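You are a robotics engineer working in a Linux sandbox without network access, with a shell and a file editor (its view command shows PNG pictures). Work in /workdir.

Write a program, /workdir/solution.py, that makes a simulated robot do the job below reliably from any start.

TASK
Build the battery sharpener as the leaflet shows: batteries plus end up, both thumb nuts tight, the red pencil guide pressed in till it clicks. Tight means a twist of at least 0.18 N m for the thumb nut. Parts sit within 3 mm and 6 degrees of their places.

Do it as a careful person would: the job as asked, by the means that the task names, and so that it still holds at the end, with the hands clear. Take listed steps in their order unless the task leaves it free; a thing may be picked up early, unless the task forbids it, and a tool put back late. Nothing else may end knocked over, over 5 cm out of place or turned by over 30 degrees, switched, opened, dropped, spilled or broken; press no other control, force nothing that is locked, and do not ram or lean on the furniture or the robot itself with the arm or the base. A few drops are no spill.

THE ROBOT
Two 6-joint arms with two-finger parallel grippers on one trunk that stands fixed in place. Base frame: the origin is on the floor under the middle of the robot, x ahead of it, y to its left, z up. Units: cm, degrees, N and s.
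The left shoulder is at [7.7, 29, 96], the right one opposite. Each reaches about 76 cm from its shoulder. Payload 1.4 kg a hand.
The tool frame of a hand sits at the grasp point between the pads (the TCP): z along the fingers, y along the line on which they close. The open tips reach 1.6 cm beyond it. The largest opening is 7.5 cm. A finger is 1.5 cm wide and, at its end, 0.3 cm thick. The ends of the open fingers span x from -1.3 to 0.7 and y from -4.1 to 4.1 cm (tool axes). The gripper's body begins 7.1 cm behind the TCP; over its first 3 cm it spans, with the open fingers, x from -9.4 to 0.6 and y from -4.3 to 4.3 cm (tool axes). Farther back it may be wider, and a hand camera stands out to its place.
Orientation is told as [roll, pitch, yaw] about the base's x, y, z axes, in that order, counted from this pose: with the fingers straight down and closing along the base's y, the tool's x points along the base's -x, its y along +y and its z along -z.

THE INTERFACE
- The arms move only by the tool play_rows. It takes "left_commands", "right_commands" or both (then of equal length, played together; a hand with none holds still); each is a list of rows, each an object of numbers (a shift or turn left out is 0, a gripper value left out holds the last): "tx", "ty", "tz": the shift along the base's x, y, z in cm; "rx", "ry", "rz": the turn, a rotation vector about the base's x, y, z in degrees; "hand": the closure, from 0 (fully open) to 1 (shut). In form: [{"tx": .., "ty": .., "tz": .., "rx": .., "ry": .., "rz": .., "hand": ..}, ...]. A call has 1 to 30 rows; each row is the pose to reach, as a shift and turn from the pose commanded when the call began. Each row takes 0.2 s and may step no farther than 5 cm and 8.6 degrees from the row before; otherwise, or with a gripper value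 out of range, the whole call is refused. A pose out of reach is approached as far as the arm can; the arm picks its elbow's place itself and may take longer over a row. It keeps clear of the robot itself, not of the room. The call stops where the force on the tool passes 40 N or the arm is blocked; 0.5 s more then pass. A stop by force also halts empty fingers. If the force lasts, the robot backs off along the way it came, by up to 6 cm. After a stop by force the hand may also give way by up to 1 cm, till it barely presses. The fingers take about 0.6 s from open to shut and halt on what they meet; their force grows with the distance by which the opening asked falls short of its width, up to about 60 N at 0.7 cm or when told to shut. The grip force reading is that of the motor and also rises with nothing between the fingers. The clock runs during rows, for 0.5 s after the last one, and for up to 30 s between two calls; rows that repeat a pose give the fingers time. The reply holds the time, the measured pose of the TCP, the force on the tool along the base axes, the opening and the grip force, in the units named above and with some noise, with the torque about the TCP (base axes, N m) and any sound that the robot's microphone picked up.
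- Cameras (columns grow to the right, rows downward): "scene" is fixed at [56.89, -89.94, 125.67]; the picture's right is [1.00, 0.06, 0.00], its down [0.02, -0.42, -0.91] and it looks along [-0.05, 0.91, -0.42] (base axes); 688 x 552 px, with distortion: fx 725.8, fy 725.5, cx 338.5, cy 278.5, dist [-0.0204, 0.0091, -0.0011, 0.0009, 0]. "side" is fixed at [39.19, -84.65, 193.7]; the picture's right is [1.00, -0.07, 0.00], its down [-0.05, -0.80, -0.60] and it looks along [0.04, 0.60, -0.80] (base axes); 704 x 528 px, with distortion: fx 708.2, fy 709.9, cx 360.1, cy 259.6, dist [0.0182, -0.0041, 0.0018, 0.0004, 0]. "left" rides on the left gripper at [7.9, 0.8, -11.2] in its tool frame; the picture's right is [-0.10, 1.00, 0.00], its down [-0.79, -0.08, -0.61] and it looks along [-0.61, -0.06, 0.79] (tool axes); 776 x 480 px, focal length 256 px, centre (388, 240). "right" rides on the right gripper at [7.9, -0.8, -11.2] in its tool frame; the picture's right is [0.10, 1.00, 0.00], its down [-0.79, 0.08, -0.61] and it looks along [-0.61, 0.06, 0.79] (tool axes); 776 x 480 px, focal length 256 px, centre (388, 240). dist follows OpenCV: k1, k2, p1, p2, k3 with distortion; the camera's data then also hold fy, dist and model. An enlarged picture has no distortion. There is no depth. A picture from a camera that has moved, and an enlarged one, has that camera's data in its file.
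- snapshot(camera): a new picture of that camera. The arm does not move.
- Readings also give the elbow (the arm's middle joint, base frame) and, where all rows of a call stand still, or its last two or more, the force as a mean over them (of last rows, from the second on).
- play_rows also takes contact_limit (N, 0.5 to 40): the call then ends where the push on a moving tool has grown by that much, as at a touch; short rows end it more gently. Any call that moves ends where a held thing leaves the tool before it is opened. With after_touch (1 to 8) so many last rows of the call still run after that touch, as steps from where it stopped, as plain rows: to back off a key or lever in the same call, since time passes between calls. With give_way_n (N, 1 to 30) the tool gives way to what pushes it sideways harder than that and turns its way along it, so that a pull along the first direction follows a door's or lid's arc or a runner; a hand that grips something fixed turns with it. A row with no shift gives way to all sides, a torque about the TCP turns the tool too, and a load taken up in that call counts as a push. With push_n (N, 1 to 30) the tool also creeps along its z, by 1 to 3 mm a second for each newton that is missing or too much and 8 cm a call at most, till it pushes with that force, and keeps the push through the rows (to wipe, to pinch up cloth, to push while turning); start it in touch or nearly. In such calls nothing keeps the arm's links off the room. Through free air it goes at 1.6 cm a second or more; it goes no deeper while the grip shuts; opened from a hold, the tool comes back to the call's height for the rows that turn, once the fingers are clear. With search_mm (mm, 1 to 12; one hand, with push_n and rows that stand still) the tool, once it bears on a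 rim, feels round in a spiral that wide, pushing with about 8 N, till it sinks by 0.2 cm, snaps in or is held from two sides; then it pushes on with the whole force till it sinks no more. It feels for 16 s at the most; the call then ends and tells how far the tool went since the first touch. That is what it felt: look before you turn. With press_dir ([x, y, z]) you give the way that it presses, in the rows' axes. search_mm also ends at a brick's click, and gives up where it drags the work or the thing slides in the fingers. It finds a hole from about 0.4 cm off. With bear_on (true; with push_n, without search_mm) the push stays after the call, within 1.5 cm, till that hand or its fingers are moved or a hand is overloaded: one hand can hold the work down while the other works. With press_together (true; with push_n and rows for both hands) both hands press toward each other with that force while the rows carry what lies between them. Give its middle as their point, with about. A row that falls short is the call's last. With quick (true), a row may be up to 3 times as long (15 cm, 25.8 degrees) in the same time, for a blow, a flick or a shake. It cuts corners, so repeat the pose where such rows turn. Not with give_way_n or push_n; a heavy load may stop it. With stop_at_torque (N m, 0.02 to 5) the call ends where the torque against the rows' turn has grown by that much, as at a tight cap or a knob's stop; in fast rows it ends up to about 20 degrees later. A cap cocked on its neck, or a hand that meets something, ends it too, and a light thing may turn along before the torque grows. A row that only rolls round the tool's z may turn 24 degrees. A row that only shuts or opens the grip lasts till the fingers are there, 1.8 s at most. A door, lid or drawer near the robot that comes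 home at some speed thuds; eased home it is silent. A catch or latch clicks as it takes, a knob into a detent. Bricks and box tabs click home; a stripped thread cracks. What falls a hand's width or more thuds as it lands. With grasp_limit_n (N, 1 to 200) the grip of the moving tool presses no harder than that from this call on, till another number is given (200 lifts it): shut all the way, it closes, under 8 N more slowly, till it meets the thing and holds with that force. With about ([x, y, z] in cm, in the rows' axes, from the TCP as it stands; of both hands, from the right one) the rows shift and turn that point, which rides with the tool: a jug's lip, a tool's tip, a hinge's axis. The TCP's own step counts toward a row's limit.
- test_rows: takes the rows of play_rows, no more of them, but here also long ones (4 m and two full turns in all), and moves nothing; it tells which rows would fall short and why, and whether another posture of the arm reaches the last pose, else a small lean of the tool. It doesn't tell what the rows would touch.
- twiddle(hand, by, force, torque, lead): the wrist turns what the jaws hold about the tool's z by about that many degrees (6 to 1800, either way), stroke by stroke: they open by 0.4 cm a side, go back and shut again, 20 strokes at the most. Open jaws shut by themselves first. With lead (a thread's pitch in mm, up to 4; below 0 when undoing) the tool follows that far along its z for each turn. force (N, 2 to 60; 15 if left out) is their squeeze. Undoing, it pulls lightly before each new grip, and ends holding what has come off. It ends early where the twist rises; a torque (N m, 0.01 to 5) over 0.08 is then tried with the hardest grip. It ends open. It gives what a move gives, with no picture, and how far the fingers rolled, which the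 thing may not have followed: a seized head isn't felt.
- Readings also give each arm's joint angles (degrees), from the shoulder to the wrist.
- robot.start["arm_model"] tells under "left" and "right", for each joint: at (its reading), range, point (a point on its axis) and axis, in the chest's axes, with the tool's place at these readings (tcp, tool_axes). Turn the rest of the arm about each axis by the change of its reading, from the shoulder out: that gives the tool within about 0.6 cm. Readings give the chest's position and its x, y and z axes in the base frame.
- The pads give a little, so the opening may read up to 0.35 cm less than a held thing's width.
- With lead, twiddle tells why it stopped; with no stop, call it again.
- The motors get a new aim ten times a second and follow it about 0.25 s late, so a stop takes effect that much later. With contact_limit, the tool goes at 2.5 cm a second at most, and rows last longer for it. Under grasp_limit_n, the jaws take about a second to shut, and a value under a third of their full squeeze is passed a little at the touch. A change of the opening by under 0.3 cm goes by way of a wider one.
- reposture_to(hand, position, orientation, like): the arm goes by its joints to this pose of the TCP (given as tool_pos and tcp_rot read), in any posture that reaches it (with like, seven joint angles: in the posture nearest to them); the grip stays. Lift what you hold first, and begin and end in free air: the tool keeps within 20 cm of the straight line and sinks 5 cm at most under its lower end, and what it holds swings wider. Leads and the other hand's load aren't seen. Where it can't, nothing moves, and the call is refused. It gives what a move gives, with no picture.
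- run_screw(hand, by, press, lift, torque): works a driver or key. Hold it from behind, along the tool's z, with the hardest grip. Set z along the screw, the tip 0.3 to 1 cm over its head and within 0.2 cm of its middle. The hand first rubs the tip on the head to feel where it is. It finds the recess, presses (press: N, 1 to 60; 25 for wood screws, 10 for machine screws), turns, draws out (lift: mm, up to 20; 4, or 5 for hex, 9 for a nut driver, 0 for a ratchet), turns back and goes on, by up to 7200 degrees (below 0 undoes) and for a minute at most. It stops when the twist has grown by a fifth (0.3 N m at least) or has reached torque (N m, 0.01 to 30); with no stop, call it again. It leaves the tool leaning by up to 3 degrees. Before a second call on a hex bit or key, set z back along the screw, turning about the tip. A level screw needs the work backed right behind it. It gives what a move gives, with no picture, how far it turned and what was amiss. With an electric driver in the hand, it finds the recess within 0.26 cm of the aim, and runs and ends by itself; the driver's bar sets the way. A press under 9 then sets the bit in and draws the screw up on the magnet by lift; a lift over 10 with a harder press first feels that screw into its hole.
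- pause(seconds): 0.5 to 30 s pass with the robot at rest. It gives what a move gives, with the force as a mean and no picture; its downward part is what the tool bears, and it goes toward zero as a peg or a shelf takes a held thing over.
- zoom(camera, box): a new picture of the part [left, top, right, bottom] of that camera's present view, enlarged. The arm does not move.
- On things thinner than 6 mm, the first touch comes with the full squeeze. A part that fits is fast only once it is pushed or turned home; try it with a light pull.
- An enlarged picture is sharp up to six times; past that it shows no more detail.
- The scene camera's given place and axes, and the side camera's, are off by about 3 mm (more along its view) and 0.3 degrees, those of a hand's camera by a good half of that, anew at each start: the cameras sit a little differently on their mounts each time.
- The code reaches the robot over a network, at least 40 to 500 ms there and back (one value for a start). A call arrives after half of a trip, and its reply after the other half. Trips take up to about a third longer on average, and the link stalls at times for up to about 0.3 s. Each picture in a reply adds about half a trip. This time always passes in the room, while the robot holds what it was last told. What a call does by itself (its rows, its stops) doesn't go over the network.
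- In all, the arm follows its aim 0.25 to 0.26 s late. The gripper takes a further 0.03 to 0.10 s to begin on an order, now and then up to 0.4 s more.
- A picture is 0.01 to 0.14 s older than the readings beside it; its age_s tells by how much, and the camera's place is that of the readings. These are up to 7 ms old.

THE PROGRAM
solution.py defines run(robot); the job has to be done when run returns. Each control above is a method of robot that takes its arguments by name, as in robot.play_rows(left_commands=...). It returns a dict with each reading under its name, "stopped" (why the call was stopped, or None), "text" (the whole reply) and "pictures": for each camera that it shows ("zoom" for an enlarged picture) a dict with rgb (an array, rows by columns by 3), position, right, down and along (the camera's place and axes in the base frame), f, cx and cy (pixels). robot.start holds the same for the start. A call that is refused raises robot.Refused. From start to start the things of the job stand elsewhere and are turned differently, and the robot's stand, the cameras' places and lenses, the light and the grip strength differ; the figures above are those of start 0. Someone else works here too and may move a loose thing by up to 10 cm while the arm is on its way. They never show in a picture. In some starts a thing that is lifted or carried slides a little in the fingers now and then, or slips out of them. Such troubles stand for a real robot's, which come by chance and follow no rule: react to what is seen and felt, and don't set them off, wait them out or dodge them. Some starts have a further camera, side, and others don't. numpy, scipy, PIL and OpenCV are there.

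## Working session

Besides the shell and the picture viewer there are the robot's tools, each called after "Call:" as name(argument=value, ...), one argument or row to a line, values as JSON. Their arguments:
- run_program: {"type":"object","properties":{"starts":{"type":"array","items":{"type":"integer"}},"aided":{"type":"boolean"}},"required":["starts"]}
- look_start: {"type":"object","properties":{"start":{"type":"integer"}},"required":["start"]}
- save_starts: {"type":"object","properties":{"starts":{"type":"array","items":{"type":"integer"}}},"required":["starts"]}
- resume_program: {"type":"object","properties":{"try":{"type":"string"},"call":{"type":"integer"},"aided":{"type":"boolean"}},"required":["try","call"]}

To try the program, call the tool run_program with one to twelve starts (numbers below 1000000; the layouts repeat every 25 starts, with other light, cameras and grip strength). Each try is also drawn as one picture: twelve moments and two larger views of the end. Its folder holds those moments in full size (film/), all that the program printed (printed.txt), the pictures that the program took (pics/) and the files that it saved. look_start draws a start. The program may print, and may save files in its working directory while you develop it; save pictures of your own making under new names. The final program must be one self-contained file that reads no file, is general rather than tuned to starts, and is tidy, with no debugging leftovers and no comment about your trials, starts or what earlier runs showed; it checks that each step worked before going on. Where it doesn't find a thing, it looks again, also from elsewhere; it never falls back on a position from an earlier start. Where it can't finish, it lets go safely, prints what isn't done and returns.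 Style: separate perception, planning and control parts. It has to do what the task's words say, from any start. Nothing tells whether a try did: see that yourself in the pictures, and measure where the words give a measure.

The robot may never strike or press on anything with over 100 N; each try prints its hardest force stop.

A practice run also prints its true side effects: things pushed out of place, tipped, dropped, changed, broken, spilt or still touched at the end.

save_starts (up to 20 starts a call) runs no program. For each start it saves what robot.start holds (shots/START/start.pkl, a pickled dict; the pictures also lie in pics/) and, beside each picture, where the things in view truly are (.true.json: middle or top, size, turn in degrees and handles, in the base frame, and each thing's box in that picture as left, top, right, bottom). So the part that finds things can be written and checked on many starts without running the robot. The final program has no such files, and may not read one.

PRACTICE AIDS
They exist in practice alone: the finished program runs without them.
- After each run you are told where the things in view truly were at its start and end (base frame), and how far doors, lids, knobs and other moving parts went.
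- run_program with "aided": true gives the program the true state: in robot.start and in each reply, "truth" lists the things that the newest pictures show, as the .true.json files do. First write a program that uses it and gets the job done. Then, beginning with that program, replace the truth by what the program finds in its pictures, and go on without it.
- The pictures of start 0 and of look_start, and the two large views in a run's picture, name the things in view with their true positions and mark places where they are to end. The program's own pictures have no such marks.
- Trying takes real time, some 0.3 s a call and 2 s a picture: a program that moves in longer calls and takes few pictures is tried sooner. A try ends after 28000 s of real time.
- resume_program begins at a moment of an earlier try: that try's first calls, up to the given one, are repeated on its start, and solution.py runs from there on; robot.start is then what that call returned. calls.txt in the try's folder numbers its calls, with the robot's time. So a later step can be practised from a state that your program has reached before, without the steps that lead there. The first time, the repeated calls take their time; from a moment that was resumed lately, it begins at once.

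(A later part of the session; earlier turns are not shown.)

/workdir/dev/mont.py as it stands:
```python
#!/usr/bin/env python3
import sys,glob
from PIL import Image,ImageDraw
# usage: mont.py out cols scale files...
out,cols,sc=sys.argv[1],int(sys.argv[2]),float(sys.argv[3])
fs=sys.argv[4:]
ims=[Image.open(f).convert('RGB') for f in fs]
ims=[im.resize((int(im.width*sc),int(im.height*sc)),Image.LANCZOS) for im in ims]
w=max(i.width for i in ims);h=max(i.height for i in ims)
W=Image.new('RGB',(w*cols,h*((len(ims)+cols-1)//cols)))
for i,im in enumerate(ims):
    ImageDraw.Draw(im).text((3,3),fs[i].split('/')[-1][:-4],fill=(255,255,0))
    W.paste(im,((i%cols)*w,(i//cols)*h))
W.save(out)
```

Call:
run_program(
  starts=[20,21,22,23,24,41,43],
)

```text
start 20: the program ran to its end; ended at 2001 s after 693 calls; force stops 0; side effects: none; picture: runs/028_start20/film.png
truly, at the start (base frame, cm): sharpener base middle [52.3, -14.8, 80.0], turned -85.0 degrees; drive gear middle [44.4, 2.0, 75.7], turned -91.0 degrees; idler gear middle [39.1, 15.6, 74.8], turned -89.0 degrees; spacer middle [51.5, 1.7, 75.0], turned -55.0 degrees; spacer middle [39.6, 3.4, 75.0], turned -89.0 degrees; spacer middle [43.7, 8.6, 75.0], turned -117.0 degrees; gear deck middle [61.0, 11.1, 74.9], turned -96.0 degrees; motor middle [54.0, 23.9, 77.8], turned -98.0 degrees; cutter head middle [37.4, -30.1, 77.0], turned -99.0 degrees; shavings cup middle [41.7, -39.8, 76.7], turned -68.0 degrees; ring gear middle [39.1, -50.4, 74.7], turned -86.0 degrees; battery middle [39.9, -19.2, 76.5], turned -62.0 degrees; battery middle [63.9, -24.3, 76.5], turned -53.0 degrees; sharpener hood middle [60.7, -37.9, 79.4], turned -81.0 degrees; thumb nut middle [49.7, -38.3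, 74.7], turned -83.0 degrees; thumb nut middle [47.6, -48.9, 74.7], turned -93.0 degrees
truly, at the end (base frame, cm): sharpener base middle [42.6, -3.0, 80.0], turned -90.0 degrees; drive gear middle [42.6, 1.4, 77.3], turned -81.0 degrees; idler gear middle [42.6, -2.5, 76.4], turned -76.0 degrees; spacer middle [42.6, 5.1, 76.6], turned -106.0 degrees; spacer middle [39.0, -5.5, 76.6], turned -113.0 degrees; spacer middle [46.2, -5.5, 76.6], turned -167.0 degrees; gear deck middle [42.6, -0.4, 78.5], turned -90.0 degrees; motor middle [54.0, 23.9, 77.8], turned -98.0 degrees; cutter head middle [37.4, -30.1, 77.0], turned -99.0 degrees; shavings cup middle [41.7, -39.8, 76.7], turned -68.0 degrees; ring gear middle [39.1, -50.4, 74.7], turned -86.0 degrees; battery middle [39.9, -19.2, 76.5], turned -62.0 degrees; battery middle [63.9, -24.3, 76.5], turned -53.0 degrees; sharpener hood middle [60.7, -37.9, 79.4], turned -81.0 degrees; thumb nut middle [49.7, -38.3, 74.7], turned -83.0 degrees; thumb nut middle [47.6, -48.9, 74.7], turned -93.0 degrees
truly, parts that move: door lever turns from 0 (shut) to 40 (open) degrees: -0 at the start, -0 to -0 on the way, -0 at the end
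Stopped, as no hand can bring the cutter head to its place. Not done: fit the cutter head; fit the motor; fit the shavings cup; fit the ring gear; fit the battery; fit the battery; fit the hood; bed the hood down; fit the thumb nut; tighten that thumb nut; fit the thumb nut; tighten that thumb nut; try both thumb nuts; fit the pencil guide; press the pencil guide in.

start 21: the program ran to its end; ended at 1827 s after 675 calls; force stops 0; side effects: none; picture: runs/028_start21/film.png
truly, at the start (base frame, cm): sharpener base middle [53.8, -2.5, 80.0], turned -70.0 degrees; drive gear middle [35.5, 3.9, 75.7], turned -54.0 degrees; idler gear middle [44.2, 19.3, 74.8], turned -90.0 degrees; spacer middle [60.4, 15.0, 75.0], turned -60.0 degrees; spacer middle [48.3, 15.5, 75.0], turned -79.0 degrees; spacer middle [44.8, 25.3, 75.0], turned -120.0 degrees; gear deck middle [59.4, 25.5, 74.9], turned -85.0 degrees; motor middle [50.3, 39.6, 77.8], turned -125.0 degrees; cutter head middle [35.3, -19.6, 77.0], turned -104.0 degrees; shavings cup middle [43.3, -21.7, 76.7], turned -71.0 degrees; ring gear middle [41.6, -43.0, 74.7], turned -111.0 degrees; battery middle [52.6, -20.3, 76.5], turned -106.0 degrees; battery middle [54.1, -25.6, 76.5], turned -97.0 degrees; sharpener hood middle [68.1, -30.6, 79.4], turned -93.0 degrees; thumb nut middle [51.1, -33.7, 74.7], turned -118.0 degrees; thumb nut middle [58.8, -40.1, 74.7], turned -66.0 degrees
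truly, at the end (base frame, cm): sharpener base middle [43.6, -1.1, 80.0], turned -97.0 degrees; drive gear middle [44.2, 3.3, 77.3], turned -60.0 degrees; idler gear middle [43.7, -0.6, 76.4], turned -8.0 degrees; spacer middle [39.7, -3.1, 76.6], turned -85.0 degrees; spacer middle [44.6, 7.1, 76.6], turned -137.0 degrees; spacer middle [46.9, -3.9, 76.6], turned -177.0 degrees; gear deck middle [43.9, 1.6, 78.5], turned -97.0 degrees; motor middle [50.3, 39.6, 77.8], turned -125.0 degrees; cutter head middle [35.3, -19.6, 77.0], turned -104.0 degrees; shavings cup middle [43.3, -21.7, 76.7], turned -71.0 degrees; ring gear middle [41.6, -43.0, 74.7], turned -111.0 degrees; battery middle [52.6, -20.3, 76.5], turned -106.0 degrees; battery middle [54.1, -25.6, 76.5], turned -97.0 degrees; sharpener hood middle [68.1, -30.6, 79.4], turned -93.0 degrees; thumb nut middle [51.1, -33.7, 74.7], turned -118.0 degrees; thumb nut middle [58.8, -40.1, 74.7], turned -66.0 degrees
Stopped, as the cutter head isn't where it was. Not done: fit the cutter head; fit the motor; fit the shavings cup; fit the ring gear; fit the battery; fit the battery; fit the hood; bed the hood down; fit the thumb nut; tighten that thumb nut; fit the thumb nut; tighten that thumb nut; try both thumb nuts; fit the pencil guide; press the pencil guide in.

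start 22: the program ran to its end; ended at 2035 s after 913 calls; force stops 0; side effects: none; picture: runs/028_start22/film.png
truly, at the start (base frame, cm): sharpener base middle [52.1, -4.9, 80.0], turned -108.0 degrees; drive gear middle [35.1, 14.0, 75.7], turned -99.0 degrees; idler gear middle [35.5, 21.8, 74.8], turned -55.0 degrees; spacer middle [43.1, 10.4, 75.0], turned -98.0 degrees; spacer middle [42.4, 20.6, 75.0], turned -79.0 degrees; spacer middle [54.6, 23.0, 75.0], turned -71.0 degrees; gear deck middle [65.7, 18.9, 74.9], turned -55.0 degrees; motor middle [43.0, 38.4, 77.8], turned -97.0 degrees; cutter head middle [43.7, -20.6, 77.0], turned -78.0 degrees; shavings cup middle [34.7, -22.5, 76.7], turned -110.0 degrees; ring gear middle [39.3, -33.9, 74.7], turned -67.0 degrees; battery middle [52.8, -22.7, 76.5], turned -58.0 degrees; battery middle [47.2, -30.0, 76.5], turned -84.0 degrees; sharpener hood middle [60.0, -36.3, 79.4], turned -96.0 degrees; thumb nut middle [47.8, -35.8, 74.7], turned -90.0 degrees; thumb nut middle [49.6, -45.3, 74.7], turned -90.0 degrees
truly, at the end (base frame, cm): sharpener base middle [43.2, -3.9, 80.0], turned -88.0 degrees; drive gear middle [43.1, 0.5, 77.3], turned -107.0 degrees; idler gear middle [43.2, -3.4, 76.4], turned -18.0 degrees; spacer middle [43.0, 4.3, 76.6], turned -147.0 degrees; spacer middle [46.9, -6.2, 76.6], turned -115.0 degrees; spacer middle [39.7, -6.4, 76.6], turned -105.0 degrees; gear deck middle [43.2, -1.3, 78.5], turned -89.0 degrees; motor middle [43.2, -5.4, 79.0], turned -108.0 degrees; cutter head middle [43.1, 0.6, 81.4], turned -48.0 degrees; shavings cup middle [43.0, 0.7, 80.7], turned -78.0 degrees; ring gear middle [43.0, 0.6, 83.5], turned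 -15.0 degrees; battery middle [41.2, -10.6, 78.1], turned -166.0 degrees; battery middle [45.6, -10.4, 78.1], turned -23.0 degrees; sharpener hood middle [43.3, -3.9, 81.0], turned -90.0 degrees; thumb nut middle [46.9, -6.2, 85.6], turned -70.0 degrees; thumb nut middle [39.7, -6.4, 85.6], turned -53.0 degrees
The sharpener is built.

start 23: the program ran to its end; ended at 2427 s after 921 calls; force stops 0; side effects: none; picture: runs/028_start23/film.png
truly, at the start (base frame, cm): sharpener base middle [49.9, -2.2, 80.0], turned -68.0 degrees; drive gear middle [40.6, 12.8, 75.7], turned -83.0 degrees; idler gear middle [33.2, 10.5, 74.8], turned -78.0 degrees; spacer middle [55.6, 18.9, 75.0], turned -73.0 degrees; spacer middle [38.9, 19.0, 75.0], turned -70.0 degrees; spacer middle [41.0, 28.1, 75.0], turned -115.0 degrees; gear deck middle [63.6, 24.6, 74.9], turned -92.0 degrees; motor middle [47.3, 33.6, 77.8], turned -92.0 degrees; cutter head middle [33.3, -20.5, 77.0], turned -81.0 degrees; shavings cup middle [35.5, -30.4, 76.7], turned -80.0 degrees; ring gear middle [37.3, -38.6, 74.7], turned -77.0 degrees; battery middle [43.8, -19.3, 76.5], turned -102.0 degrees; battery middle [47.5, -24.2, 76.5], turned -71.0 degrees; sharpener hood middle [60.8, -30.3, 79.4], turned -76.0 degrees; thumb nut middle [48.2, -29.0, 74.7], turned -92.0 degrees; thumb nut middle [48.6, -42.5, 74.7], turned -64.0 degrees
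truly, at the end (base frame, cm): sharpener base middle [41.4, -1.5, 80.0], turned -90.0 degrees; gear deck middle [41.4, 1.1, 78.5], turned -90.0 degrees; sharpener hood middle [41.4, -1.5, 81.0], turned -90.0 degrees; thumb nut middle [37.8, -3.9, 85.6], turned -53.0 degrees; thumb nut middle [45.0, -3.9, 85.6], turned -51.0 degrees; pencil guide middle [41.4, 2.9, 86.5], turned -113.0 degrees; motor rest middle [47.3, 33.7, 75.4], turned -92.0 degrees; door lever middle [18.9, 77.2, 102.1], turned to -0.0 degrees (shut 0.0, open 40.0)
truly, parts that move: door lever turns from 0 (shut) to 40 (open) degrees: -0 at the start, -0 to -0 on the way, -0 at the end
The sharpener is built.

start 24: the program ran to its end; ended at 2491 s after 997 calls; force stops 0; side effects: none; picture: runs/028_start24/film.png
truly, at the start (base frame, cm): sharpener base middle [50.3, -8.4, 80.0], turned -85.0 degrees; drive gear middle [32.9, 4.5, 75.7], turned -113.0 degrees; idler gear middle [40.1, 15.0, 74.8], turned -75.0 degrees; spacer middle [41.0, -2.7, 75.0], turned -81.0 degrees; spacer middle [47.3, 5.6, 75.0], turned -68.0 degrees; spacer middle [39.4, 9.4, 75.0], turned -73.0 degrees; gear deck middle [53.0, 16.1, 74.9], turned -91.0 degrees; motor middle [43.1, 32.1, 77.8], turned -87.0 degrees; cutter head middle [30.0, -21.8, 77.0], turned -88.0 degrees; shavings cup middle [39.8, -34.1, 76.7], turned -129.0 degrees; ring gear middle [43.8, -46.0, 74.7], turned -65.0 degrees; battery middle [53.4, -28.6, 76.5], turned -78.0 degrees; battery middle [47.4, -29.5, 76.5], turned -75.0 degrees; sharpener hood middle [64.7, -33.4, 79.4], turned -98.0 degrees; thumb nut middle [53.6, -38.5, 74.7], turned -118.0 degrees; thumb nut middle [57.8, -49.0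, 74.7], turned -125.0 degrees
truly, at the end (base frame, cm): sharpener base middle [40.1, -1.6, 80.0], turned -89.0 degrees; drive gear middle [40.1, 2.8, 77.3], turned -153.0 degrees; idler gear middle [40.1, -1.1, 76.4], turned -53.0 degrees; spacer middle [36.5, -4.0, 76.6], turned -92.0 degrees; spacer middle [40.0, 6.6, 76.6], turned -108.0 degrees; spacer middle [43.7, -3.9, 76.6], turned -90.0 degrees; gear deck middle [40.1, 1.0, 78.5], turned -89.0 degrees; motor middle [40.2, -3.1, 79.0], turned -99.0 degrees; cutter head middle [40.1, 2.8, 81.4], turned -77.0 degrees; shavings cup middle [40.1, 2.7, 80.7], turned -68.0 degrees; ring gear middle [40.1, 2.6, 83.5], turned -15.0 degrees; battery middle [42.5, -8.2, 78.1], turned 13.0 degrees; battery middle [38.1, -8.2, 78.1], turned -107.0 degrees; sharpener hood middle [40.2, -1.7, 81.0], turned -89.0 degrees; thumb nut middle [43.8, -3.9, 85.6], turned -96.0 degrees; thumb nut middle [36.6, -4.0, 85.6], turned -107.0 degrees
The sharpener is built.

start 41: the program ran to its end; ended at 2341 s after 979 calls; force stops 0; side effects: none; picture: runs/028_start41/film.png
truly, at the start (base frame, cm): sharpener base middle [46.0, 3.0, 80.0], turned -83.0 degrees; drive gear middle [28.2, 9.7, 75.7], turned -50.0 degrees; idler gear middle [19.2, 16.2, 74.8], turned -65.0 degrees; spacer middle [41.8, 18.5, 75.0], turned -65.0 degrees; spacer middle [32.5, 16.7, 75.0], turned -66.0 degrees; spacer middle [26.5, 19.4, 75.0], turned -62.0 degrees; gear deck middle [35.3, 25.9, 74.9], turned -39.0 degrees; motor middle [24.1, 39.6, 77.8], turned -57.0 degrees; cutter head middle [42.3, -15.3, 77.0], turned -41.0 degrees; shavings cup middle [57.1, -11.5, 76.7], turned -53.0 degrees; ring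 gear middle [63.3, -30.0, 74.7], turned -6.0 degrees; battery middle [62.3, -1.0, 76.5], turned -35.0 degrees; battery middle [48.5, -16.3, 76.5], turned -12.0 degrees; sharpener hood middle [76.0, -6.5, 79.4], turned -55.0 degrees; thumb nut middle [65.5, -12.6, 74.7], turned -70.0 degrees; thumb nut middle [73.5, -17.6, 74.7], turned -42.0 degrees
truly, at the end (base frame, cm): sharpener base middle [46.0, 3.0, 80.0], turned -83.0 degrees; drive gear middle [45.5, 7.4, 77.3], turned -13.0 degrees; idler gear middle [45.9, 3.5, 76.4], turned -104.0 degrees; spacer middle [42.7, 0.2, 76.6], turned -94.0 degrees; spacer middle [45.0, 11.2, 76.6], turned -100.0 degrees; spacer middle [49.9, 1.0, 76.6], turned -96.0 degrees; gear deck middle [45.7, 5.6, 78.5], turned -83.0 degrees; motor middle [46.2, 1.6, 79.0], turned -93.0 degrees; cutter head middle [45.5, 7.3, 81.4], turned -14.0 degrees; shavings cup middle [45.4, 7.3, 80.7], turned -16.0 degrees; ring gear middle [45.5, 7.4, 83.5], turned 41.0 degrees; battery middle [49.0, -3.2, 78.1], turned -8.0 degrees; battery middle [44.6, -3.8, 78.1], turned -56.0 degrees; sharpener hood middle [46.1, 2.9, 81.0], turned -83.0 degrees; thumb nut middle [42.7, 0.2, 85.6], turned -73.0 degrees; thumb nut middle [49.9, 1.1, 85.6], turned -21.0 degrees
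The sharpener is built.

start 43: the program ran to its end; ended at 2041 s after 988 calls; force stops 0; side effects: none; picture: runs/028_start43/film.png
truly, at the start (base frame, cm): sharpener base middle [51.3, 11.5, 80.0], turned -37.0 degrees; drive gear middle [24.2, 18.1, 75.7], turned -50.0 degrees; idler gear middle [18.8, 21.8, 74.8], turned -13.0 degrees; spacer middle [33.3, 24.0, 75.0], turned -31.0 degrees; spacer middle [43.3, 27.0, 75.0], turned -77.0 degrees; spacer middle [24.6, 36.0, 75.0], turned -35.0 degrees; gear deck middle [36.9, 41.3, 74.9], turned -48.0 degrees; motor middle [22.4, 44.3, 77.8], turned -23.0 degrees; cutter head middle [38.3, -4.0, 77.0], turned -76.0 degrees; shavings cup middle [50.5, -9.8, 76.7], turned -54.0 degrees; ring gear middle [62.9, -19.7, 74.7], turned -17.0 degrees; battery middle [48.3, -1.2, 76.5], turned -65.0 degrees; battery middle [63.6, -6.0, 76.5], turned -33.0 degrees; sharpener hood middle [75.9, 2.1, 79.4], turned -56.0 degrees; thumb nut middle [68.9, -9.1, 74.7], turned -30.0 degrees; thumb nut middle [76.7, -15.2, 74.7], turned -59.0 degrees
truly, at the end (base frame, cm): sharpener base middle [41.5, 10.4, 80.0], turned -80.0 degrees; drive gear middle [40.7, 14.7, 77.3], turned -20.0 degrees; idler gear middle [41.4, 10.9, 76.4], turned 102.0 degrees; spacer middle [40.0, 18.4, 76.6], turned -81.0 degrees; spacer middle [45.5, 8.7, 76.6], turned -106.0 degrees; spacer middle [38.4, 7.3, 76.6], turned -125.0 degrees; gear deck middle [41.0, 12.9, 78.5], turned -79.0 degrees; motor middle [41.8, 8.8, 79.0], turned -70.0 degrees; cutter head middle [40.7, 14.7, 81.4], turned -46.0 degrees; shavings cup middle [40.7, 14.7, 80.7], turned -64.0 degrees; ring gear middle [40.7, 14.7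, 83.5], turned 23.0 degrees; battery middle [40.5, 3.5, 78.1], turned -105.0 degrees; battery middle [44.8, 4.3, 78.1], turned 7.0 degrees; sharpener hood middle [41.5, 10.4, 81.0], turned -79.0 degrees; thumb nut middle [38.4, 7.4, 85.6], turned -21.0 degrees; thumb nut middle [45.5, 8.7, 85.6], turned -66.0 degrees
The sharpener is built.
```

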